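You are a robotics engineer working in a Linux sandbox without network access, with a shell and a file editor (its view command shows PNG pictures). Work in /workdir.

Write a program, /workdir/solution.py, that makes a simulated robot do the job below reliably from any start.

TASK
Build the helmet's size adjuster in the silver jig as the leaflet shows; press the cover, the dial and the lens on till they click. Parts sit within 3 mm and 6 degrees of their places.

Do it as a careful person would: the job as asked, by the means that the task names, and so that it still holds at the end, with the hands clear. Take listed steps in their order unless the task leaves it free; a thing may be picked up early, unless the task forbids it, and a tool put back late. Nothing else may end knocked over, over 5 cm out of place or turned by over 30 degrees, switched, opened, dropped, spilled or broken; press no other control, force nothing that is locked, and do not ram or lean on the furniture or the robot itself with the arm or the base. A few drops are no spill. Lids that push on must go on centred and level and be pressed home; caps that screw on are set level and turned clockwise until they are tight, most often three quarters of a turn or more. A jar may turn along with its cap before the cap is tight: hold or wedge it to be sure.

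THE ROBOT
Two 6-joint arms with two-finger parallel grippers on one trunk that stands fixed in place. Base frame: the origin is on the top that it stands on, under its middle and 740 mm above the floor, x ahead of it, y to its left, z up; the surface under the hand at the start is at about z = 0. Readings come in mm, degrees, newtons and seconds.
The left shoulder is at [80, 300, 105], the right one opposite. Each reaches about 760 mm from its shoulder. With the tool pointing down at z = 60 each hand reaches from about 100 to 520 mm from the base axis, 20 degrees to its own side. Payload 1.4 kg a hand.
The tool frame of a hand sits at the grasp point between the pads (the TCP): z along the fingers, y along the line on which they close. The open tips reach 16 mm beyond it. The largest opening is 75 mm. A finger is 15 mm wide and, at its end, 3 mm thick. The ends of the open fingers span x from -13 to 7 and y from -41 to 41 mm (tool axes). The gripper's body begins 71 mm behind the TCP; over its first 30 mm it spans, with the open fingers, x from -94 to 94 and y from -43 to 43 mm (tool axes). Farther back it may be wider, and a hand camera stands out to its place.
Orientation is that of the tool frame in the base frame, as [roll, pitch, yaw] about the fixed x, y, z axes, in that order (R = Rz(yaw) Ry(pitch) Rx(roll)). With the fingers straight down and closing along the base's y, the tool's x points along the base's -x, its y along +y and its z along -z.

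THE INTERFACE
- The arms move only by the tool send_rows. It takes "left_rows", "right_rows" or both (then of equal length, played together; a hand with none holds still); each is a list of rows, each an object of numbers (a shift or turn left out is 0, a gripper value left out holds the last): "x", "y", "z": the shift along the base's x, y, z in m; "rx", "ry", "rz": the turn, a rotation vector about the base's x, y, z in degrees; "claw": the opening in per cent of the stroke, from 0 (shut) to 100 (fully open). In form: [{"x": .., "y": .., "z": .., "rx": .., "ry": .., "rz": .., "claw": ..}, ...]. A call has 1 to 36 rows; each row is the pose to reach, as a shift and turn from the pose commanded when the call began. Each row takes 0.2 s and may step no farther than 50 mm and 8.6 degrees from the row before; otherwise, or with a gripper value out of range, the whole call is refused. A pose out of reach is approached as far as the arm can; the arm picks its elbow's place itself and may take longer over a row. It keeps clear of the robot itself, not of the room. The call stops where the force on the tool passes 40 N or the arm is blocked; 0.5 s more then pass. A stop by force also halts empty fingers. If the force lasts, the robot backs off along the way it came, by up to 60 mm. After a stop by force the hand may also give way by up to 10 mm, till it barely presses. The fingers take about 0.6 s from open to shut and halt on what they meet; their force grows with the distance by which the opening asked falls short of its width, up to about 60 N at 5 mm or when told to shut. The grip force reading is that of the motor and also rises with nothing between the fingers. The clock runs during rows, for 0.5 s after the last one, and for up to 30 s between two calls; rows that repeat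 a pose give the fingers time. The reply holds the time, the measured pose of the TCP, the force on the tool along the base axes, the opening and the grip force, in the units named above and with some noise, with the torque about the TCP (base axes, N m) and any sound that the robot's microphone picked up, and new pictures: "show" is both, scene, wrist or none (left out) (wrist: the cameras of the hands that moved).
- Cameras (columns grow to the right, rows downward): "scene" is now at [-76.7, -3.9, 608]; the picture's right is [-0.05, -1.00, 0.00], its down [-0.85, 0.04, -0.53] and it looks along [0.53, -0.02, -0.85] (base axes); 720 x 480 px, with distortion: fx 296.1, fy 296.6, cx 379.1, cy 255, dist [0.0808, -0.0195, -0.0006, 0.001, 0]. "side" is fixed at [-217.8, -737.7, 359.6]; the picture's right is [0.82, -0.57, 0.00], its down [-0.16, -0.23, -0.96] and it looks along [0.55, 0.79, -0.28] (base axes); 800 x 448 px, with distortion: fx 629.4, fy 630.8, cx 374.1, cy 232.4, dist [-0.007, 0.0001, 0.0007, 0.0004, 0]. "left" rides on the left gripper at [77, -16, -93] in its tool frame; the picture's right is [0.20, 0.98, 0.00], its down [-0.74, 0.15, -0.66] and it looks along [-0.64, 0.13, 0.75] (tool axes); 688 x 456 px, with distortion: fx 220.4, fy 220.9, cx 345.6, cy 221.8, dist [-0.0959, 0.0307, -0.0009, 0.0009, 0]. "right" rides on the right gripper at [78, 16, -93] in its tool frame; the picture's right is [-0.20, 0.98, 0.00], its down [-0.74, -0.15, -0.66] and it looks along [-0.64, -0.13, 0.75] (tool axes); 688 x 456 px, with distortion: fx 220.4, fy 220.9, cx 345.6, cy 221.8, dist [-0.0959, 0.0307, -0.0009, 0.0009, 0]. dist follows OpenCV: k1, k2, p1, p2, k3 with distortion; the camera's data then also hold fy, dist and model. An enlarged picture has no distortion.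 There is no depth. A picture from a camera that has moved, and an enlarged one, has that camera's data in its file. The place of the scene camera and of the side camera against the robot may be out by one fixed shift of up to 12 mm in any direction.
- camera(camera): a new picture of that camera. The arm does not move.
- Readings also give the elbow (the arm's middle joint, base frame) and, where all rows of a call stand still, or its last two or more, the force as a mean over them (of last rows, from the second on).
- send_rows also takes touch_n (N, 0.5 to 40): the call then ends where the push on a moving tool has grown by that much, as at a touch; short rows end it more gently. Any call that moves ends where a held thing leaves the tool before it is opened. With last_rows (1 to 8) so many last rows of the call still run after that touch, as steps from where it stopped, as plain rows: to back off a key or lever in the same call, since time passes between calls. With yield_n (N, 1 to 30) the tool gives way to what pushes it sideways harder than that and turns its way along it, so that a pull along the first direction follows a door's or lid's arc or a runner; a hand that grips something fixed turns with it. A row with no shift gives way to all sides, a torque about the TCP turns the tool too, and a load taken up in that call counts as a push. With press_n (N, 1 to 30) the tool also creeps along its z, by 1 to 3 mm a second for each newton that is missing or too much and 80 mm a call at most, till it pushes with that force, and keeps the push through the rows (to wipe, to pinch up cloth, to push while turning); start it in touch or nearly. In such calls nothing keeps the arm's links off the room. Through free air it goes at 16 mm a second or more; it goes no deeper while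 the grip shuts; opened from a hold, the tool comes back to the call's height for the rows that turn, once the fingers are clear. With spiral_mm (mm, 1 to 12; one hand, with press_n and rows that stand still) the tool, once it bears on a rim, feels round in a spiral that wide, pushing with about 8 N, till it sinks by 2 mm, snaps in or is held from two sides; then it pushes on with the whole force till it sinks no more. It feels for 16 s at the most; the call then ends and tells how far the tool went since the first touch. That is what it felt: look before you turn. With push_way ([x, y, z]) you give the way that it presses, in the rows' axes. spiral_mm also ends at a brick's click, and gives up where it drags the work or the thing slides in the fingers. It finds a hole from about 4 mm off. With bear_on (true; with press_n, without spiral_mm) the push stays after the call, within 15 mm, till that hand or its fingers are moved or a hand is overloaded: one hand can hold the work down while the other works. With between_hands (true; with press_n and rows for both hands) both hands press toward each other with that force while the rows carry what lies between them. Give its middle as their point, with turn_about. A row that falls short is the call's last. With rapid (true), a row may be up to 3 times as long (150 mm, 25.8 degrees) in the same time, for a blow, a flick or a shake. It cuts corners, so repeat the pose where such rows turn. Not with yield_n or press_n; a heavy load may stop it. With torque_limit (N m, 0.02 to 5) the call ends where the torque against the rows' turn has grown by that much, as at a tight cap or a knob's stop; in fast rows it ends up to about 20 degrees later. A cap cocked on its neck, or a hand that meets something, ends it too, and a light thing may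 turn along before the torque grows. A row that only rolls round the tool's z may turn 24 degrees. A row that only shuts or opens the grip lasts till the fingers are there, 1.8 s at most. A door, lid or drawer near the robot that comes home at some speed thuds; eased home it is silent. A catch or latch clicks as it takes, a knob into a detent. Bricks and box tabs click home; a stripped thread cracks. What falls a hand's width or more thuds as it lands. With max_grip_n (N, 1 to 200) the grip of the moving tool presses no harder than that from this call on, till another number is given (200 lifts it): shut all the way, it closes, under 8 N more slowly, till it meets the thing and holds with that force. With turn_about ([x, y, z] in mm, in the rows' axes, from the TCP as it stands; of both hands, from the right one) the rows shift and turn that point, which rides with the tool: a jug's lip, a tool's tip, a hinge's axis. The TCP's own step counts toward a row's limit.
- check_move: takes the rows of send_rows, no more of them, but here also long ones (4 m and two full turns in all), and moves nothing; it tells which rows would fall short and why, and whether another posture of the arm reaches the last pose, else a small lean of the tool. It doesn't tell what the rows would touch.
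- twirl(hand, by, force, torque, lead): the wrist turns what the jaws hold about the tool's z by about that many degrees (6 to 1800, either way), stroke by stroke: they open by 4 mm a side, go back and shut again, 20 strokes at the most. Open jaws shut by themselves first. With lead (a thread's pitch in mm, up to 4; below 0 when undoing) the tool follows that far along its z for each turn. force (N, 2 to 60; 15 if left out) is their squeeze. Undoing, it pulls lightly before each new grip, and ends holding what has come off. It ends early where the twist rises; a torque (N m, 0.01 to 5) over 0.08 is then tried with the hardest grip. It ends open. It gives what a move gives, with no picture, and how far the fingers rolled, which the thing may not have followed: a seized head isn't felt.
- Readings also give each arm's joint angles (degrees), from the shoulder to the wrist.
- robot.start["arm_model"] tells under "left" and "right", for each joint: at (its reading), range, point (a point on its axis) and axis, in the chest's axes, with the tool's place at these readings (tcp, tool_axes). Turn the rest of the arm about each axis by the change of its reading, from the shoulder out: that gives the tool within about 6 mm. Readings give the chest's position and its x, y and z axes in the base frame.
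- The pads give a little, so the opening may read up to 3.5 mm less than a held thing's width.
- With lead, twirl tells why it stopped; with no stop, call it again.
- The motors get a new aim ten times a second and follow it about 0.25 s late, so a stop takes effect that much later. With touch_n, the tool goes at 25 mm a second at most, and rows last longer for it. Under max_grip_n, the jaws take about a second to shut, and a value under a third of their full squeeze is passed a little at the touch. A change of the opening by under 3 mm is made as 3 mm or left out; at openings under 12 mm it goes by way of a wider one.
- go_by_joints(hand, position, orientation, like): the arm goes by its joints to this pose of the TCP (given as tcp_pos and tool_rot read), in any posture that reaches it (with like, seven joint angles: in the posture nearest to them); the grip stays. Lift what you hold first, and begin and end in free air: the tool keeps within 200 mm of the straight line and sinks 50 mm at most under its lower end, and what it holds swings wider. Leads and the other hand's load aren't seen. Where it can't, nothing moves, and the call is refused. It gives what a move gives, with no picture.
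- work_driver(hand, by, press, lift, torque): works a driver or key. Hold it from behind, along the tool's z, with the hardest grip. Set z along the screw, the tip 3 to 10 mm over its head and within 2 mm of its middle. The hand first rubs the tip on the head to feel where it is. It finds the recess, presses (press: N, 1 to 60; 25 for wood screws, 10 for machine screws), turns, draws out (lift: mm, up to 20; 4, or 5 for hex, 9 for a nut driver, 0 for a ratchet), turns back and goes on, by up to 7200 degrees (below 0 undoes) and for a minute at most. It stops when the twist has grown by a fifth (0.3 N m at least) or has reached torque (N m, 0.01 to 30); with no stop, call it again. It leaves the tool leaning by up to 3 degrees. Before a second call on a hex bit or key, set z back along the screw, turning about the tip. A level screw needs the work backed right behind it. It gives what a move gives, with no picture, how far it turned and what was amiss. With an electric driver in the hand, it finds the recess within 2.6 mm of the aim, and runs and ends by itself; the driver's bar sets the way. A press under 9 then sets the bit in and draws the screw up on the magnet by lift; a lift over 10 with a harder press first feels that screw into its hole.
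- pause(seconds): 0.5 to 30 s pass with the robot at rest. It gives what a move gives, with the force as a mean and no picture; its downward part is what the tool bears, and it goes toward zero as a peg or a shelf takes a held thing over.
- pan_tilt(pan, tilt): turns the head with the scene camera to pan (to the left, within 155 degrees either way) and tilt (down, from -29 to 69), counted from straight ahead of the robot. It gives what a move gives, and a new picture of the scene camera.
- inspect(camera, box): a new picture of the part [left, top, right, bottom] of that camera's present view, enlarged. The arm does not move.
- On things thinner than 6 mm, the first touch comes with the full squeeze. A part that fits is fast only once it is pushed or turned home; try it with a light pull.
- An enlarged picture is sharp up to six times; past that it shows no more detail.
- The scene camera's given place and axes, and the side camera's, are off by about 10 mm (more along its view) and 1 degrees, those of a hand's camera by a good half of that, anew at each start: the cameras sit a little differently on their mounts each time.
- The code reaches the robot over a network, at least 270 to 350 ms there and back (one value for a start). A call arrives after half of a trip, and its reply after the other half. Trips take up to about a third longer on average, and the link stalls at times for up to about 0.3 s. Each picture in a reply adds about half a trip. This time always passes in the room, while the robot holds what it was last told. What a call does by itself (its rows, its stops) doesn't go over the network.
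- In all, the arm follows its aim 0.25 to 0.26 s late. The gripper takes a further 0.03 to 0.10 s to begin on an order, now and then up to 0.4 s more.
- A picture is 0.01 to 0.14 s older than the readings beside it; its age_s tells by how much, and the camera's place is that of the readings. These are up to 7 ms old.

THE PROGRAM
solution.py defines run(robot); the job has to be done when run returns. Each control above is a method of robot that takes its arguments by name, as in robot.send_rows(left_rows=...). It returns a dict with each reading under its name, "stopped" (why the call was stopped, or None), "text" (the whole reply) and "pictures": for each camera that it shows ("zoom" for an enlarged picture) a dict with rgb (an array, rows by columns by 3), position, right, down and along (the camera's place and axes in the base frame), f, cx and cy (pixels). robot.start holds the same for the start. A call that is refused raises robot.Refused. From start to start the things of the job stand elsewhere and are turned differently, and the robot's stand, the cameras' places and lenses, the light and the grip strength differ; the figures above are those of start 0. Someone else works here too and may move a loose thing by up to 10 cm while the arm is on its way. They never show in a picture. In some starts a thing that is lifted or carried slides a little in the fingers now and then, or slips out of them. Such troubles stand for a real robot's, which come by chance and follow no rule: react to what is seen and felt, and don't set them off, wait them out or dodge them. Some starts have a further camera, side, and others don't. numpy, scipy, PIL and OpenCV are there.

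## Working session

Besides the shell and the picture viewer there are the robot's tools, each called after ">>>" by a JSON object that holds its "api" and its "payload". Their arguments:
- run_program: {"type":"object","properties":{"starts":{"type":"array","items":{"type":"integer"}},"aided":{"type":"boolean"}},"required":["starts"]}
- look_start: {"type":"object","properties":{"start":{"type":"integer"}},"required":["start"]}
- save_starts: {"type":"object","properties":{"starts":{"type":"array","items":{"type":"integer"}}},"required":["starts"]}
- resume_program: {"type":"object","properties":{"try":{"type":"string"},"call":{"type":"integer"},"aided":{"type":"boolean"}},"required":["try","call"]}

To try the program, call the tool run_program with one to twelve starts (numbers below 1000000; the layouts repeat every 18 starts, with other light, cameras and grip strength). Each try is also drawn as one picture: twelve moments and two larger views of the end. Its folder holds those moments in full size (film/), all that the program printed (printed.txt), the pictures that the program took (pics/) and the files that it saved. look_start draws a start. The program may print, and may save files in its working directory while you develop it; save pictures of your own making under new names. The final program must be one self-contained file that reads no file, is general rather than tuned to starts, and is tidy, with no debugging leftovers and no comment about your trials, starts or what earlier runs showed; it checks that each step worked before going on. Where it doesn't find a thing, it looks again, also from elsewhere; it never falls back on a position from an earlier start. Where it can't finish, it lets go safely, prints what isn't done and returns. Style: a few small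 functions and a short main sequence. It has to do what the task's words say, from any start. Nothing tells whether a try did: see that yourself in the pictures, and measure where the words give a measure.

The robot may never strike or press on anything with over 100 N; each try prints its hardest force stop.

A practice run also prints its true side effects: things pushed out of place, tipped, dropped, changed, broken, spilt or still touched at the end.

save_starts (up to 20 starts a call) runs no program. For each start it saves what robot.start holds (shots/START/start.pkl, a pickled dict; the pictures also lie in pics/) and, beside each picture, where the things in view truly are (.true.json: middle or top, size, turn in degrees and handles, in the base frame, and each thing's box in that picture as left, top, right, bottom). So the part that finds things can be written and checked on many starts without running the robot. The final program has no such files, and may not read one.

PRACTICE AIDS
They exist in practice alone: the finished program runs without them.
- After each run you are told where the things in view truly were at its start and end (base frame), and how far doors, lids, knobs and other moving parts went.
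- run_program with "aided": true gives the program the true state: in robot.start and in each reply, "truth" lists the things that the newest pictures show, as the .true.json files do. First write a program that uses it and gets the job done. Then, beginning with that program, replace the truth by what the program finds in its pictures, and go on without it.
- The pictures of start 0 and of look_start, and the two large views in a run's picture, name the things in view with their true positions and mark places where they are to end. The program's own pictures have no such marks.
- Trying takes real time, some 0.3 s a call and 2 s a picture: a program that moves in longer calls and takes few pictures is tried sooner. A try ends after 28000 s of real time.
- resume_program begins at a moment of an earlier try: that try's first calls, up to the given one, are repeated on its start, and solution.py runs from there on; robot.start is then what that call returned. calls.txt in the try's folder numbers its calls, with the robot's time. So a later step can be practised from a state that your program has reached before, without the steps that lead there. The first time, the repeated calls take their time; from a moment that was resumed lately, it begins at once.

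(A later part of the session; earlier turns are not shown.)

>>> {"api": "run_program", "payload": {"starts": [91,93,94,97,98,99,100,102,103,104,105,106]}}

```text
start 91: the program ran to its end; ended at 755 s after 500 calls; force stops 0; side effects: none; picture: runs/030_start91/film.png
truly, at the start (base frame, mm): adjuster housing middle [462.0, 68.0, 13.0], turned -89.0 degrees; toothed band middle [268.0, 406.0, 7.0], turned 136.0 degrees; toothed band middle [215.0, 250.0, 7.0], turned 146.0 degrees; pinion middle [276.0, -56.0, 12.0], turned 160.0 degrees; ratchet ring middle [402.0, -233.0, 10.0], turned -91.0 degrees; brass spacer middle [405.0, -330.0, 17.0], turned -90.0 degrees; lamp board middle [142.0, -152.0, 5.0], turned -148.0 degrees; adjuster cover middle [585.0, 257.0, 5.0], turned 144.0 degrees; ribbed dial middle [460.0, -166.0, 10.0], turned -58.0 degrees; lamp lens middle [475.0, -234.0, 6.0], turned -58.0 degrees; leaflet middle [625.0, -61.0, 133.0], turned -86.0 degrees
truly, at the end (base frame, mm): adjuster housing middle [340.0, 10.0, 25.0], turned -90.0 degrees; toothed band middle [340.0, -40.0, 25.0], turned 90.0 degrees; toothed band middle [340.0, 61.0, 22.0], turned -90.0 degrees; pinion middle [340.0, 10.0, 27.0], turned -125.0 degrees; ratchet ring middle [340.0, 10.0, 30.0], turned -46.0 degrees; brass spacer middle [340.0, 10.0, 36.0], turned -176.0 degrees; lamp board middle [341.0, 10.0, 47.0], turned 89.0 degrees; adjuster cover middle [340.0, 10.0, 21.0], turned 90.0 degrees; ribbed dial middle [340.0, 10.0, 36.0], turned -91.0 degrees; lamp lens middle [340.0, 10.0, 52.0], turned -106.0 degrees
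The size adjuster is built.

start 93: the program ran to its end; ended at 684 s after 464 calls; force stops 0; side effects: none; picture: runs/030_start93/film.png
truly, at the start (base frame, mm): adjuster housing middle [446.0, 44.0, 13.0], turned 96.0 degrees; toothed band middle [213.0, 195.0, 7.0], turned -128.0 degrees; toothed band middle [328.0, 425.0, 10.0], turned 179.0 degrees; pinion middle [323.0, 54.0, 24.0], turned 148.0 degrees; ratchet ring middle [415.0, -180.0, 10.0], turned -87.0 degrees; brass spacer middle [405.0, -280.0, 17.0], turned -90.0 degrees; lamp board middle [159.0, -110.0, 5.0], turned 172.0 degrees; adjuster cover middle [430.0, 221.0, 5.0], turned 26.0 degrees; ribbed dial middle [307.0, -128.0, 10.0], turned 119.0 degrees; lamp lens middle [454.0, -64.0, 6.0], turned 17.0 degrees; leaflet middle [616.0, 42.0, 133.0], turned -86.0 degrees
truly, at the end (base frame, mm): adjuster housing middle [340.0, 60.0, 25.0], turned 90.0 degrees; toothed band middle [341.0, 111.0, 22.0], turned -90.0 degrees; toothed band middle [341.0, 9.0, 25.0], turned 90.0 degrees; pinion middle [341.0, 61.0, 27.0], turned 64.0 degrees; ratchet ring middle [341.0, 61.0, 30.0], turned -120.0 degrees; lamp board middle [341.0, 61.0, 47.0], turned -144.0 degrees; adjuster cover middle [340.0, 60.0, 21.0], turned -90.0 degrees; ribbed dial middle [340.0, 60.0, 36.0], turned 29.0 degrees; lamp lens middle [340.0, 60.0, 52.0], turned -172.0 degrees
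The size adjuster is built.

start 94: the program ran to its end; ended at 683 s after 480 calls; force stops 0; side effects: none; picture: runs/030_start94/film.png
truly, at the start (base frame, mm): adjuster housing middle [35.0, 147.0, 13.0], turned 32.0 degrees; toothed band middle [231.0, 352.0, 15.0], turned 164.0 degrees; toothed band middle [401.0, 317.0, 10.0], turned 1.0 degrees; pinion middle [190.0, 60.0, 12.0], turned -9.0 degrees; ratchet ring middle [305.0, -270.0, 18.0], turned -90.0 degrees; brass spacer middle [305.0, -330.0, 17.0], turned -90.0 degrees; lamp board middle [237.0, -194.0, 5.0], turned 112.0 degrees; adjuster cover middle [159.0, 224.0, 5.0], turned 172.0 degrees; ribbed dial middle [107.0, 60.0, 10.0], turned 20.0 degrees; lamp lens middle [377.0, -351.0, 6.0], turned 170.0 degrees; leaflet middle [547.0, -65.0, 133.0], turned -95.0 degrees
truly, at the end (base frame, mm): adjuster housing middle [240.0, 10.0, 25.0], turned 90.0 degrees; toothed band middle [240.0, -40.0, 25.0], turned 90.0 degrees; toothed band middle [240.0, 61.0, 22.0], turned -90.0 degrees; pinion middle [240.0, 11.0, 27.0], turned -60.0 degrees; ratchet ring middle [240.0, 11.0, 30.0], turned -25.0 degrees; brass spacer middle [240.0, 12.0, 36.0], turned 12.0 degrees; lamp board middle [240.0, 11.0, 47.0], turned 171.0 degrees; adjuster cover middle [240.0, 10.0, 21.0], turned -90.0 degrees; ribbed dial middle [240.0, 10.0, 36.0], turned 39.0 degrees; lamp lens middle [240.0, 10.0, 52.0], turned -48.0 degrees
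The size adjuster is built.

start 97: the program ran to its end; ended at 771 s after 523 calls; force stops 0; side effects: none; picture: runs/030_start97/film.png
truly, at the start (base frame, mm): adjuster housing middle [172.0, 89.0, 13.0], turned -93.0 degrees; toothed band middle [194.0, 301.0, 12.0], turned 100.0 degrees; toothed band middle [393.0, 243.0, 11.0], turned -54.0 degrees; pinion middle [335.0, 86.0, 24.0], turned -83.0 degrees; ratchet ring middle [406.0, -180.0, 10.0], turned -97.0 degrees; brass spacer middle [405.0, -280.0, 17.0], turned -90.0 degrees; lamp board middle [502.0, -150.0, 5.0], turned 90.0 degrees; adjuster cover middle [212.0, 410.0, 5.0], turned -90.0 degrees; ribbed dial middle [144.0, -218.0, 10.0], turned 39.0 degrees; lamp lens middle [446.0, 75.0, 6.0], turned 67.0 degrees; leaflet middle [632.0, 106.0, 133.0], turned -84.0 degrees
truly, at the end (base frame, mm): adjuster housing middle [340.0, 60.0, 25.0], turned -90.0 degrees; toothed band middle [340.0, 9.0, 25.0], turned 90.0 degrees; toothed band middle [340.0, 110.0, 22.0], turned -90.0 degrees; pinion middle [340.0, 59.0, 27.0], turned -111.0 degrees; ratchet ring middle [340.0, 60.0, 30.0], turned -3.0 degrees; brass spacer middle [340.0, 58.0, 36.0], turned -84.0 degrees; lamp board middle [340.0, 59.0, 47.0], turned -23.0 degrees; adjuster cover middle [340.0, 60.0, 21.0], turned 90.0 degrees; ribbed dial middle [340.0, 60.0, 36.0], turned -32.0 degrees; lamp lens middle [340.0, 60.0, 52.0], turned 136.0 degrees
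The size adjuster is built.

start 98: the program ran to its end; ended at 699 s after 466 calls; force stops 0; side effects: none; picture: runs/030_start98/film.png
truly, at the start (base frame, mm): adjuster housing middle [200.0, -45.0, 13.0], turned 2.0 degrees; toothed band middle [327.0, 342.0, 14.0], turned 137.0 degrees; toothed band middle [499.0, 242.0, 14.0], turned -33.0 degrees; pinion middle [222.0, -211.0, 12.0], turned -67.0 degrees; ratchet ring middle [404.0, -285.0, 10.0], turned -81.0 degrees; brass spacer middle [405.0, -380.0, 17.0], turned -90.0 degrees; lamp board middle [460.0, -188.0, 5.0], turned 105.0 degrees; adjuster cover middle [164.0, 130.0, 5.0], turned 12.0 degrees; ribbed dial middle [286.0, -317.0, 10.0], turned -10.0 degrees; lamp lens middle [296.0, -244.0, 6.0], turned -7.0 degrees; leaflet middle [653.0, -51.0, 133.0], turned -96.0 degrees
truly, at the end (base frame, mm): adjuster housing middle [340.0, -40.0, 25.0], turned 90.0 degrees; toothed band middle [341.0, -90.0, 25.0], turned 90.0 degrees; toothed band middle [341.0, 10.0, 22.0], turned -90.0 degrees; pinion middle [340.0, -41.0, 27.0], turned -39.0 degrees; ratchet ring middle [340.0, -41.0, 30.0], turned -7.0 degrees; brass spacer middle [341.0, -41.0, 36.0], turned -153.0 degrees; lamp board middle [340.0, -41.0, 47.0], turned 132.0 degrees; adjuster cover middle [340.0, -40.0, 21.0], turned 90.0 degrees; ribbed dial middle [340.0, -40.0, 36.0], turned 39.0 degrees; lamp lens middle [340.0, -40.0, 52.0], turned 19.0 degrees
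Trying again, as the housing isn't where it seemed to be.
The size adjuster is built.

start 99: the program ran to its end; ended at 907 s after 596 calls; force stops 0; side effects: none; picture: runs/030_start99/film.png
truly, at the start (base frame, mm): adjuster housing middle [140.0, 180.0, 13.0], turned 61.0 degrees; toothed band middle [372.0, 40.0, 21.0], turned -173.0 degrees; toothed band middle [517.0, 247.0, 14.0], turned -30.0 degrees; pinion middle [240.0, -73.0, 12.0], turned -52.0 degrees; ratchet ring middle [405.0, -320.0, 18.0], turned -90.0 degrees; brass spacer middle [405.0, -380.0, 17.0], turned -90.0 degrees; lamp board middle [265.0, -26.0, 5.0], turned 92.0 degrees; adjuster cover middle [170.0, -32.0, 5.0], turned -62.0 degrees; ribbed dial middle [163.0, -125.0, 10.0], turned 76.0 degrees; lamp lens middle [335.0, -213.0, 6.0], turned -35.0 degrees; leaflet middle [600.0, -77.0, 133.0], turned -98.0 degrees
truly, at the end (base frame, mm): adjuster housing middle [340.0, -40.0, 25.0], turned 90.0 degrees; toothed band middle [341.0, 11.0, 22.0], turned -90.0 degrees; toothed band middle [340.0, -90.0, 25.0], turned 90.0 degrees; pinion middle [341.0, -41.0, 27.0], turned 21.0 degrees; ratchet ring middle [341.0, -41.0, 30.0], turned -93.0 degrees; brass spacer middle [341.0, -41.0, 36.0], turned -56.0 degrees; lamp board middle [341.0, -41.0, 47.0], turned -8.0 degrees; adjuster cover middle [340.0, -40.0, 21.0], turned -90.0 degrees; ribbed dial middle [340.0, -40.0, 36.0], turned 103.0 degrees; lamp lens middle [340.0, -40.0, 52.0], turned 94.0 degrees
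Trying again, as the dial isn't where it seemed to be.
The size adjuster is built.

start 100: the program ran to its end; ended at 1265 s after 1400 calls; force stops 0; side effects: none; picture: runs/030_start100/film.png
truly, at the start (base frame, mm): adjuster housing middle [347.0, 62.0, 13.0], turned 116.0 degrees; toothed band middle [182.0, 35.0, 16.0], turned 67.0 degrees; toothed band middle [366.0, 266.0, 19.0], turned -79.0 degrees; pinion middle [375.0, -398.0, 12.0], turned 6.0 degrees; ratchet ring middle [305.0, -270.0, 18.0], turned -90.0 degrees; brass spacer middle [305.0, -330.0, 17.0], turned -90.0 degrees; lamp board middle [426.0, -401.0, 5.0], turned 167.0 degrees; adjuster cover middle [123.0, 53.0, 5.0], turned -6.0 degrees; ribbed dial middle [60.0, -111.0, 10.0], turned 57.0 degrees; lamp lens middle [209.0, -205.0, 6.0], turned -13.0 degrees; leaflet middle [494.0, -124.0, 133.0], turned -91.0 degrees
truly, at the end (base frame, mm): adjuster housing middle [240.0, 10.0, 25.0], turned 90.0 degrees; toothed band middle [239.0, 60.0, 22.0], turned -90.0 degrees; toothed band middle [240.0, -40.0, 25.0], turned 91.0 degrees; pinion middle [240.0, 11.0, 27.0], turned 88.0 degrees; ratchet ring middle [239.0, 11.0, 30.0], turned -44.0 degrees; brass spacer middle [239.0, 11.0, 36.0], turned -6.0 degrees; lamp board middle [240.0, 11.0, 47.0], turned -115.0 degrees; adjuster cover middle [240.0, 10.0, 21.0], turned -90.0 degrees; ribbed dial middle [240.0, 10.0, 36.0], turned 92.0 degrees; lamp lens middle [240.0, 10.0, 52.0], turned -32.0 degrees
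Trying again, as the dial isn't where it seemed to be.
Trying again, as the dial is out of reach.
The size adjuster is built.

start 102: the program ran to its end; ended at 714 s after 473 calls; force stops 0; side effects: none; picture: runs/030_start102/film.png
truly, at the start (base frame, mm): adjuster housing middle [450.0, 62.0, 13.0], turned -133.0 degrees; toothed band middle [286.0, 303.0, 7.0], turned -147.0 degrees; toothed band middle [233.0, -34.0, 7.0], turned 124.0 degrees; pinion middle [231.0, -240.0, 12.0], turned -160.0 degrees; ratchet ring middle [405.0, -270.0, 18.0], turned -94.0 degrees; brass spacer middle [405.0, -330.0, 17.0], turned -90.0 degrees; lamp board middle [356.0, -365.0, 5.0], turned 52.0 degrees; adjuster cover middle [590.0, 258.0, 5.0], turned 55.0 degrees; ribbed dial middle [302.0, -328.0, 10.0], turned 69.0 degrees; lamp lens middle [478.0, -321.0, 6.0], turned -25.0 degrees; leaflet middle [631.0, -107.0, 133.0], turned -85.0 degrees
truly, at the end (base frame, mm): adjuster housing middle [340.0, 10.0, 25.0], turned 90.0 degrees; toothed band middle [340.0, -40.0, 25.0], turned 90.0 degrees; toothed band middle [341.0, 60.0, 22.0], turned -90.0 degrees; pinion middle [341.0, 10.0, 27.0], turned -68.0 degrees; ratchet ring middle [341.0, 10.0, 30.0], turned -101.0 degrees; brass spacer middle [341.0, 10.0, 36.0], turned -76.0 degrees; lamp board middle [341.0, 11.0, 47.0], turned -160.0 degrees; adjuster cover middle [340.0, 10.0, 21.0], turned 90.0 degrees; ribbed dial middle [340.0, 10.0, 36.0], turned -161.0 degrees; lamp lens middle [340.0, 10.0, 52.0], turned -60.0 degrees
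The size adjuster is built.

start 103: the program ran to its end; ended at 654 s after 455 calls; force stops 0; side effects: none; picture: runs/030_start103/film.png
truly, at the start (base frame, mm): adjuster housing middle [221.0, 117.0, 13.0], turned 112.0 degrees; toothed band middle [169.0, 234.0, 7.0], turned -178.0 degrees; toothed band middle [367.0, 290.0, 7.0], turned -14.0 degrees; pinion middle [134.0, -98.0, 12.0], turned -39.0 degrees; ratchet ring middle [305.0, -370.0, 18.0], turned -90.0 degrees; brass spacer middle [305.0, -430.0, 17.0], turned -90.0 degrees; lamp board middle [394.0, -139.0, 5.0], turned -100.0 degrees; adjuster cover middle [125.0, 60.0, 5.0], turned -31.0 degrees; ribbed dial middle [173.0, -489.0, 10.0], turned -168.0 degrees; lamp lens middle [235.0, -289.0, 6.0], turned -11.0 degrees; leaflet middle [541.0, -82.0, 133.0], turned -87.0 degrees
truly, at the end (base frame, mm): adjuster housing middle [240.0, -90.0, 25.0], turned 90.0 degrees; toothed band middle [240.0, -40.0, 22.0], turned -90.0 degrees; toothed band middle [241.0, -140.0, 25.0], turned 90.0 degrees; pinion middle [240.0, -90.0, 27.0], turned -58.0 degrees; ratchet ring middle [241.0, -91.0, 30.0], turned -16.0 degrees; brass spacer middle [241.0, -91.0, 36.0], turned 6.0 degrees; lamp board middle [241.0, -91.0, 47.0], turned -114.0 degrees; adjuster cover middle [240.0, -90.0, 21.0], turned -90.0 degrees; ribbed dial middle [240.0, -90.0, 36.0], turned -54.0 degrees; lamp lens middle [240.0, -90.0, 52.0], turned -1.0 degrees
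The size adjuster is built.

start 104: the program ran to its end; ended at 652 s after 456 calls; force stops 0; side effects: none; picture: runs/030_start104/film.png
truly, at the start (base frame, mm): adjuster housing middle [156.0, 72.0, 13.0], turned -168.0 degrees; toothed band middle [433.0, -182.0, 14.0], turned 136.0 degrees; toothed band middle [383.0, 224.0, 14.0], turned -21.0 degrees; pinion middle [429.0, -87.0, 12.0], turned -123.0 degrees; ratchet ring middle [405.0, -420.0, 18.0], turned -90.0 degrees; brass spacer middle [405.0, -480.0, 17.0], turned -90.0 degrees; lamp board middle [192.0, -423.0, 5.0], turned -18.0 degrees; adjuster cover middle [484.0, -10.0, 5.0], turned -138.0 degrees; ribbed dial middle [235.0, -128.0, 10.0], turned 51.0 degrees; lamp lens middle [467.0, -425.0, 6.0], turned -164.0 degrees; leaflet middle [647.0, -102.0, 133.0], turned -90.0 degrees
truly, at the end (base frame, mm): adjuster housing middle [340.0, -140.0, 25.0], turned -90.0 degrees; toothed band middle [341.0, -90.0, 22.0], turned -90.0 degrees; toothed band middle [341.0, -191.0, 25.0], turned 90.0 degrees; pinion middle [340.0, -141.0, 27.0], turned -167.0 degrees; ratchet ring middle [340.0, -141.0, 30.0], turned -50.0 degrees; brass spacer middle [341.0, -141.0, 36.0], turned -17.0 degrees; lamp board middle [340.0, -141.0, 47.0], turned 64.0 degrees; adjuster cover middle [340.0, -140.0, 21.0], turned -90.0 degrees; ribbed dial middle [340.0, -140.0, 36.0], turned 31.0 degrees; lamp lens middle [340.0, -140.0, 52.0], turned -135.0 degrees
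The size adjuster is built.

start 105: the program ran to its end; ended at 764 s after 487 calls; force stops 0; side effects: none; picture: runs/030_start105/film.png
truly, at the start (base frame, mm): adjuster housing middle [246.0, 216.0, 13.0], turned 62.0 degrees; toothed band middle [250.0, -25.0, 14.0], turned 127.0 degrees; toothed band middle [396.0, 18.0, 15.0], turned 79.0 degrees; pinion middle [452.0, -237.0, 12.0], turned -100.0 degrees; ratchet ring middle [405.0, -270.0, 18.0], turned -90.0 degrees; brass spacer middle [405.0, -330.0, 17.0], turned -90.0 degrees; lamp board middle [459.0, -165.0, 5.0], turned -154.0 degrees; adjuster cover middle [217.0, 123.0, 5.0], turned 16.0 degrees; ribbed dial middle [277.0, -332.0, 10.0], turned 62.0 degrees; lamp lens middle [440.0, 1.0, 6.0], turned 161.0 degrees; leaflet middle [641.0, 103.0, 133.0], turned -98.0 degrees
truly, at the end (base frame, mm): adjuster housing middle [340.0, 10.0, 25.0], turned -90.0 degrees; toothed band middle [340.0, -41.0, 25.0], turned 89.0 degrees; toothed band middle [340.0, 60.0, 22.0], turned -89.0 degrees; pinion middle [340.0, 11.0, 27.0], turned -146.0 degrees; ratchet ring middle [340.0, 11.0, 30.0], turned -100.0 degrees; brass spacer middle [340.0, 11.0, 36.0], turned -72.0 degrees; adjuster cover middle [340.0, 10.0, 21.0], turned -90.0 degrees; ribbed dial middle [340.0, 10.0, 36.0], turned -144.0 degrees; lamp lens middle [340.0, 10.0, 52.0], turned 14.0 degrees
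The size adjuster is built.

start 106: the program ran to its end; ended at 816 s after 539 calls; force stops 0; side effects: none; picture: runs/030_start106/film.png
truly, at the start (base frame, mm): adjuster housing middle [162.0, 229.0, 13.0], turned 102.0 degrees; toothed band middle [226.0, 380.0, 7.0], turned -177.0 degrees; toothed band middle [372.0, 120.0, 14.0], turned 52.0 degrees; pinion middle [178.0, -355.0, 12.0], turned 70.0 degrees; ratchet ring middle [362.0, -230.0, 10.0], turned -104.0 degrees; brass spacer middle [355.0, -330.0, 17.0], turned -90.0 degrees; lamp board middle [152.0, -137.0, 5.0], turned -27.0 degrees; adjuster cover middle [239.0, 452.0, 5.0], turned 82.0 degrees; ribbed dial middle [420.0, -351.0, 10.0], turned -113.0 degrees; lamp lens middle [430.0, -207.0, 6.0], turned 64.0 degrees; leaflet middle [573.0, 69.0, 133.0], turned -82.0 degrees
truly, at the end (base frame, mm): adjuster housing middle [290.0, 10.0, 25.0], turned 90.0 degrees; toothed band middle [290.0, -40.0, 25.0], turned 90.0 degrees; toothed band middle [290.0, 61.0, 22.0], turned -90.0 degrees; pinion middle [291.0, 9.0, 27.0], turned 168.0 degrees; ratchet ring middle [291.0, 9.0, 30.0], turned -3.0 degrees; brass spacer middle [291.0, 9.0, 36.0], turned 2.0 degrees; lamp board middle [291.0, 9.0, 47.0], turned -7.0 degrees; adjuster cover middle [290.0, 10.0, 21.0], turned -90.0 degrees; ribbed dial middle [290.0, 10.0, 36.0], turned -48.0 degrees; lamp lens middle [290.0, 10.0, 52.0], turned 169.0 degrees
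The size adjuster is built.
```

```bash
cd /workdir; mkdir -p src_030 && cp src/* src_030/; for d in runs/030_*; do echo $d CHECK $(grep -c CHECK $d/log.txt) TROUBLE $(grep -c TROUBLE $d/log.txt) DOUBT $(grep -c DOUBT $d/log.txt) $(grep -h "! call" $d/log.txt | grep -v "snap" | wc -l); done; grep -h "! call" runs/030_*/log.txt | grep -v "heard: snap" | cut -c1-200 | head -20; grep -v CHECK runs/030_start100/log.txt | sed -n '/== dial/,/== lamp/p' | cut -c1-200 | awk '!/plan dial/ || c++<30' | head -120
```

```text
runs/030_start100 CHECK 834 TROUBLE 2 DOUBT 0 0
runs/030_start102 CHECK 0 TROUBLE 0 DOUBT 0 0
runs/030_start103 CHECK 0 TROUBLE 0 DOUBT 0 0
runs/030_start104 CHECK 0 TROUBLE 0 DOUBT 0 0
runs/030_start105 CHECK 0 TROUBLE 0 DOUBT 0 0
runs/030_start106 CHECK 0 TROUBLE 0 DOUBT 0 0
runs/030_start91 CHECK 0 TROUBLE 0 DOUBT 0 0
runs/030_start93 CHECK 0 TROUBLE 0 DOUBT 0 0
runs/030_start94 CHECK 21 TROUBLE 0 DOUBT 0 0
runs/030_start97 CHECK 0 TROUBLE 0 DOUBT 0 0
runs/030_start98 CHECK 0 TROUBLE 1 DOUBT 0 0
runs/030_start99 CHECK 2 TROUBLE 1 DOUBT 0 0
== dial t=516
  snapshot call 354
  plan dial right cost 4 tilt 0 lean 0 x 0 room 8.6 [ 84.3 228.1  83.9  -0.0   0.1 -24.3]
     go room 27 [ 0.8  0.2  5.3  0.6 -0.1 -0.0] F [-0.5, -0.5, 0.3] open 46.8
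  #101 dial rough 0.08 [ 2.6 41.9 -5.8  0.8 -6.1 -9.6] at [ 63.1 -69.1  -6.2] tilt 6
TROUBLE the dial isn't where it seemed to be
     go room 27 [-0.2 -0.2  0.7 -0.0  0.2 -0.1] F [1.3, 1.7, -2.4] open 54.6
  stand 0.90 [ 26.2   3.0 -14.3  -0.3  -0.7  -0.5]
  #102 search leaflet 5.6 (400,-123,0 t1); jig 5.2 (241,10,0 t0); rail tray 4.5 (321,290,-1 t1); peg tray 5.0 (305,-269,0 t0); dial 5.7 (49,-170,-0 t0); lamp board 7.7 (425,-399,-0 t0); lens 5.4 (210,
  snapshot call 367
  plan dial left cost 12 tilt 0 lean 0 x 0 room 7.9 [-86.1 459.4  84.2   0.0  -0.0 101.1]
     go room 29 [-0.8 12.0 12.3  0.6 -0.1  0.1] F [-1.0, 1.6, -0.6] open 46.8
  #103 dial rough 0.73 [ 0.4 -0.4  4.8 -1.8  0.2 -6.2] at [  49.4 -170.1    4.7] tilt 2
  plan dial left cost 11 tilt 0 lean 2 x 0 room 13.2 [-85.8 458.6  88.5  -1.8  -0.4  94.6]
  plan dial left cost 11 tilt 0 lean 2 x 0 room 9.1 [-86.1 447.4  88.1  -1.8  -0.4 109.9]
  plan dial left cost 15 tilt 0 lean 2 x 0 room 3.5 [-96.6 462.5  89.0  -1.8  -0.1 -89.5]
  plan dial left cost 17 tilt 0 lean 2 x 0 room 13.3 [-85.8 470.1  88.8  -1.8  -0.4  79.7]
  plan dial left cost 19 tilt 8 lean 9 x 0 room 9.3 [-83.0 439.8  80.6  -4.1  -8.2 107.0]
  plan dial left cost 19 tilt 8 lean 9 x 0 room 13.3 [-82.7 457.5  81.1  -2.0  -8.5  91.5]
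  plan dial left cost 20 tilt 8 lean 9 x 0 room 9.3 [-93.2 472.1  94.3  -5.5  -7.3 -62.7]
  plan dial left cost 21 tilt 8 lean 9 x 0 room 13.2 [-93.4 467.6  94.2  -3.5  -8.0 -77.7]
  plan dial left cost 22 tilt 8 lean 8 x 0 room 13.3 [-89.0 466.0  94.0  -2.8   7.6  82.7]
  plan dial left cost 23 tilt 8 lean 9 x 0 room 3.6 [-89.1 470.6  94.1  -4.8   7.1  67.8]
  plan dial left cost 24 tilt 8 lean 8 x 0 room 13.3 [-93.4 462.9  94.0  -1.4  -8.2 -92.8]
  plan dial left cost 26 tilt 16 lean 17 x 0 room 9.5 [-90.3 460.7  95.3  -8.5 -14.9 -65.0]
  plan dial left cost 27 tilt 16 lean 16 x 0 room 3.8 [-92.1 461.4  95.4  -7.1  14.9  70.3]
  plan dial left cost 28 tilt 16 lean 17 x 0 room 9.5 [-80.1 433.8  69.6  -5.7 -16.1 104.5]
  plan dial left cost 28 tilt 16 lean 17 x 0 room 13.3 [-79.7 457.8  70.3  -1.3 -16.6  88.5]
  plan dial left cost 29 tilt 16 lean 17 x 0 room 13.2 [-90.2 462.7  95.4  -4.4 -16.1 -80.6]
  plan dial left cost 31 tilt 16 lean 16 x 0 room 13.3 [-92.2 463.4  95.5  -2.9  15.7  85.9]
  plan dial right cost 31 tilt 8 lean 9 x 0 room 3.6 [114.7 176.7  81.3   7.3  -4.5  43.9]
     go room 30 [-1.3  0.6 -1.1  0.4 -0.1  0.2] F [0.6, 0.9, 0.2] open 46.8
  plan dial right cost 32 tilt 16 lean 17 x 0 room 9.5 [ 66.5 188.2  69.6  13.6  10.3 -41.7]
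  plan dial right cost 32 tilt 16 lean 16 x 0 room 3.8 [119.7 194.1  70.6  13.9  -8.9  38.3]
  plan dial left cost 32 tilt 8 lean 8 x 0 room 13.3 [-89.0 461.3  93.8  -0.7   7.6  97.9]
  plan dial right cost 32 tilt 8 lean 9 x 0 room 9.3 [ 71.9 172.0  80.6   7.2   5.7 -47.8]
  plan dial left cost 39 tilt 0 lean 2 x 0 room 3.4 [-96.4 473.9  89.3  -1.8  -0.1 -74.7]
  plan dial right cost 47 tilt 16 lean 16 x 0 room 13.4 [125.0 177.3  71.4  11.9 -10.7  48.0]
  plan dial left cost 49 tilt 0 lean 2 x 0 room -1.7 [ -96.5  451.1   88.6   -1.8   -0.1 -104.7]
  plan dial left cost 53 tilt 8 lean 8 x 0 room 3.3 [ -93.3  458.2   93.9    0.7   -7.8 -108.0]
  plan dial right cost 59 tilt 16 lean 17 x 0 room 13.3 [ 61.3 170.4  70.3  11.6  12.0 -51.5]
  plan dial left cost 66 tilt 24 lean 24 x 0 room 4.8 [-95.2 453.6  93.1  -8.8  22.9  72.7]
TROUBLE the dial is out of reach
  stand 0.90 [ 26.2   2.9 -14.3  -0.3  -0.7  -0.4]
  #104 search leaflet 5.6 (400,-123,0 t1); jig 5.2 (241,10,0 t0); rail tray 4.5 (321,290,-1 t1); peg tray 5.0 (305,-269,0 t0); dial 5.7 (49,-170,-0 t0); lamp board 7.8 (425,-399,-0 t0); lens 5.4 (210,
  snapshot call 854
     go room 30 [ 2.0 -4.1  3.5  0.3 -0.5  0.3] F [-0.1, -0.6, 1.6] open 46.8
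  #105 dial rough 0.78 [-1.2 -1.6  5.4 -1.4  0.2  6.0] at [  47.7 -171.3    5.3] tilt 1
     go room 31 [ 2.1  1.9 -3.3  0.3 -0.7 -0.5] F [0.0, 1.4, 1.3] open 46.8
     go room 15 [-2.3 -1.1  2.2 -0.3 -0.1  0.7] F [0.2, 0.2, 0.4] open 46.8
  #106 dial rough 0.72 [-0.1 -0.5 -0.1 -0.0  0.2 -3.0] at [  47.6 -171.9    5.2] tilt 1
  #107 dial fine 0.66 [-1.8  0.4  0.6  0.0 -0.0  0.0] at [  45.8 -171.4    5.8] tilt 1
     grasp [-0.5  0.4 -0.2  0.2 -0.1 -0.1] F [0.1, 1.3, 0.3] open 46.8
     shut  F [0.2, 1.0, -0.3] open 34.3
  #108 dial held 0.67 [-0.4  0.6 -0.7  0.0 -0.0 -0.0] at [  45.8 -170.7   27.4] tilt 1
  seating inf None
  spot [130.0 -60.0 -18.1] 40 1
     go room 10 [-1.8 -1.4  7.6 -0.7  0.0 -0.4] F [-0.3, 0.9, 0.1] open 34.3
     open  F [0.5, 1.6, 2.8] open 46.3
  snapshot call 1247
     go room 30 [ 0.4  2.2 -1.0 -0.0  0.5  0.1] F [-0.3, -0.3, -0.5] open 46.3
     go room 25 [ 0.1  1.5  2.0  0.1  0.3 -0.2] F [0.3, -0.1, 2.0] open 46.8
  #109 dial rough 0.70 [-0.9  5.8  1.4 -0.6  0.7  1.8] at [131.3 -67.0   1.4] tilt 1
  #110 dial fine 0.71 [ 0.3 -0.3 -0.3  0.0  0.0  0.0] at [131.6 -67.4   1.0] tilt 1
     grasp [-1.1 -0.3  0.1  0.2 -0.5 -0.1] F [0.2, 0.3, 1.2] open 46.8
     shut  F [0.8, -0.2, 0.7] open 34.3
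  #111 dial held 0.76 [-0.7  0.6  0.7 -0.1 -0.1  0.0] at [130.9 -68.1  25.6] tilt 1
  seating 3 None
     go room 29 [ 0.2  2.8  6.2  0.4 -0.1  0.2] F [-0.8, -0.9, 1.6] open 34.3
  #112 jig 0.65 [ 0.8 -0.6  1.5  0.7  0.6  0.1] at [241.5   9.4   1.5] tilt 1
  #113 dial held 0.76 [-0.0 -0.1 -0.1 -0.2  0.1 -0.0] at [238.7  11.4  51.5] tilt 1
  #114 ratchet ring seated 0.80 [-0.3  0.0  0.5 -0.1  0.0 -0.2] at [240.2  10.5  26.3] tilt 0
  #115 jig 0.66 [ 0.2 -0.5  0.2 -0.0  0.1 -0.0] at [240.9   9.5   0.2] tilt 0
  #116 dial held 0.76 [ 0.0  0.0  0.1  0.1 -0.0  0.0] at [239.8  11.0  52.9] tilt 1
  #117 ratchet ring seated 0.79 [-0.1  0.1  0.3 -0.0  0.0  0.2] at [240.1  10.7  26.2] tilt 0
  probe [0.0 0.0 0.0]
  #118 jig 0.67 [-0.0  1.1 -0.4 -0.1 -0.2 -0.0] at [240.7  11.2  -0.4] tilt 0
  #119 dial held 0.75 [ 0.0 -0.0 -0.1 -0.1  0.0 -0.0] at [240.1   8.4  41.8] tilt 1
  #120 ratchet ring seated 0.00 [ -0.1   0.5   0.3  -0.0   0.0 -14.4] at [240.0  11.1  26.1] tilt 0
     ready [-0.5 -1.0 13.2 -0.3 -0.4  0.0] F [-0.8, -1.7, -1.2] open 34.3
     down 9 [ 0.4  1.3 11.5  0.5 -0.1  0.0] F [0.3, 1.1, 1.4] open 34.3
     down 5 [-0.5 -0.5  5.6  0.2 -0.1 -0.2] F [0.2, 0.3, 0.4] open 34.3
     down 0 [-0.1  0.6  1.0  0.1  0.0 -0.1] F [0.0, -0.5, -0.5] open 34.3
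     press [-0.1  0.8 -0.1  0.2 -0.1 -0.2] F [0.2, 1.4, 6.6] open 34.3
     open  F [0.2, 1.0, 0.3] open 46.3
  #121 jig 0.69 [-1.1 -0.2  0.3  0.1  0.0  0.1] at [239.6   9.9   0.3] tilt 0
  #122 dial seated 0.63 [ 0.6  0.0 -0.4 -0.4  0.3 12.0] at [240.7  10.7  27.7] tilt 0
     push 5 [ 0.2 -0.2  1.2  0.4 -0.3 -0.2] F [1.0, 1.3, 6.4] open 0.0
     push 14 [-0.7 -0.1  0.6  0.8 -0.6 -0.2] F [2.2, 4.3, 12.0] open 0.0
      ! call 1296 send_rows None ['heard: snap']
     push 24 [-0.9 -0.3 -1.9  2.0 -1.2 -0.2] F [0.8, 1.7, 21.0] open 0.0 heard: snap
     eased [-0.6 -0.2 -0.0  1.1 -0.7 -0.2] F [0.1, -2.4, 1.6] open 0.0
== lamp board t=1125
```

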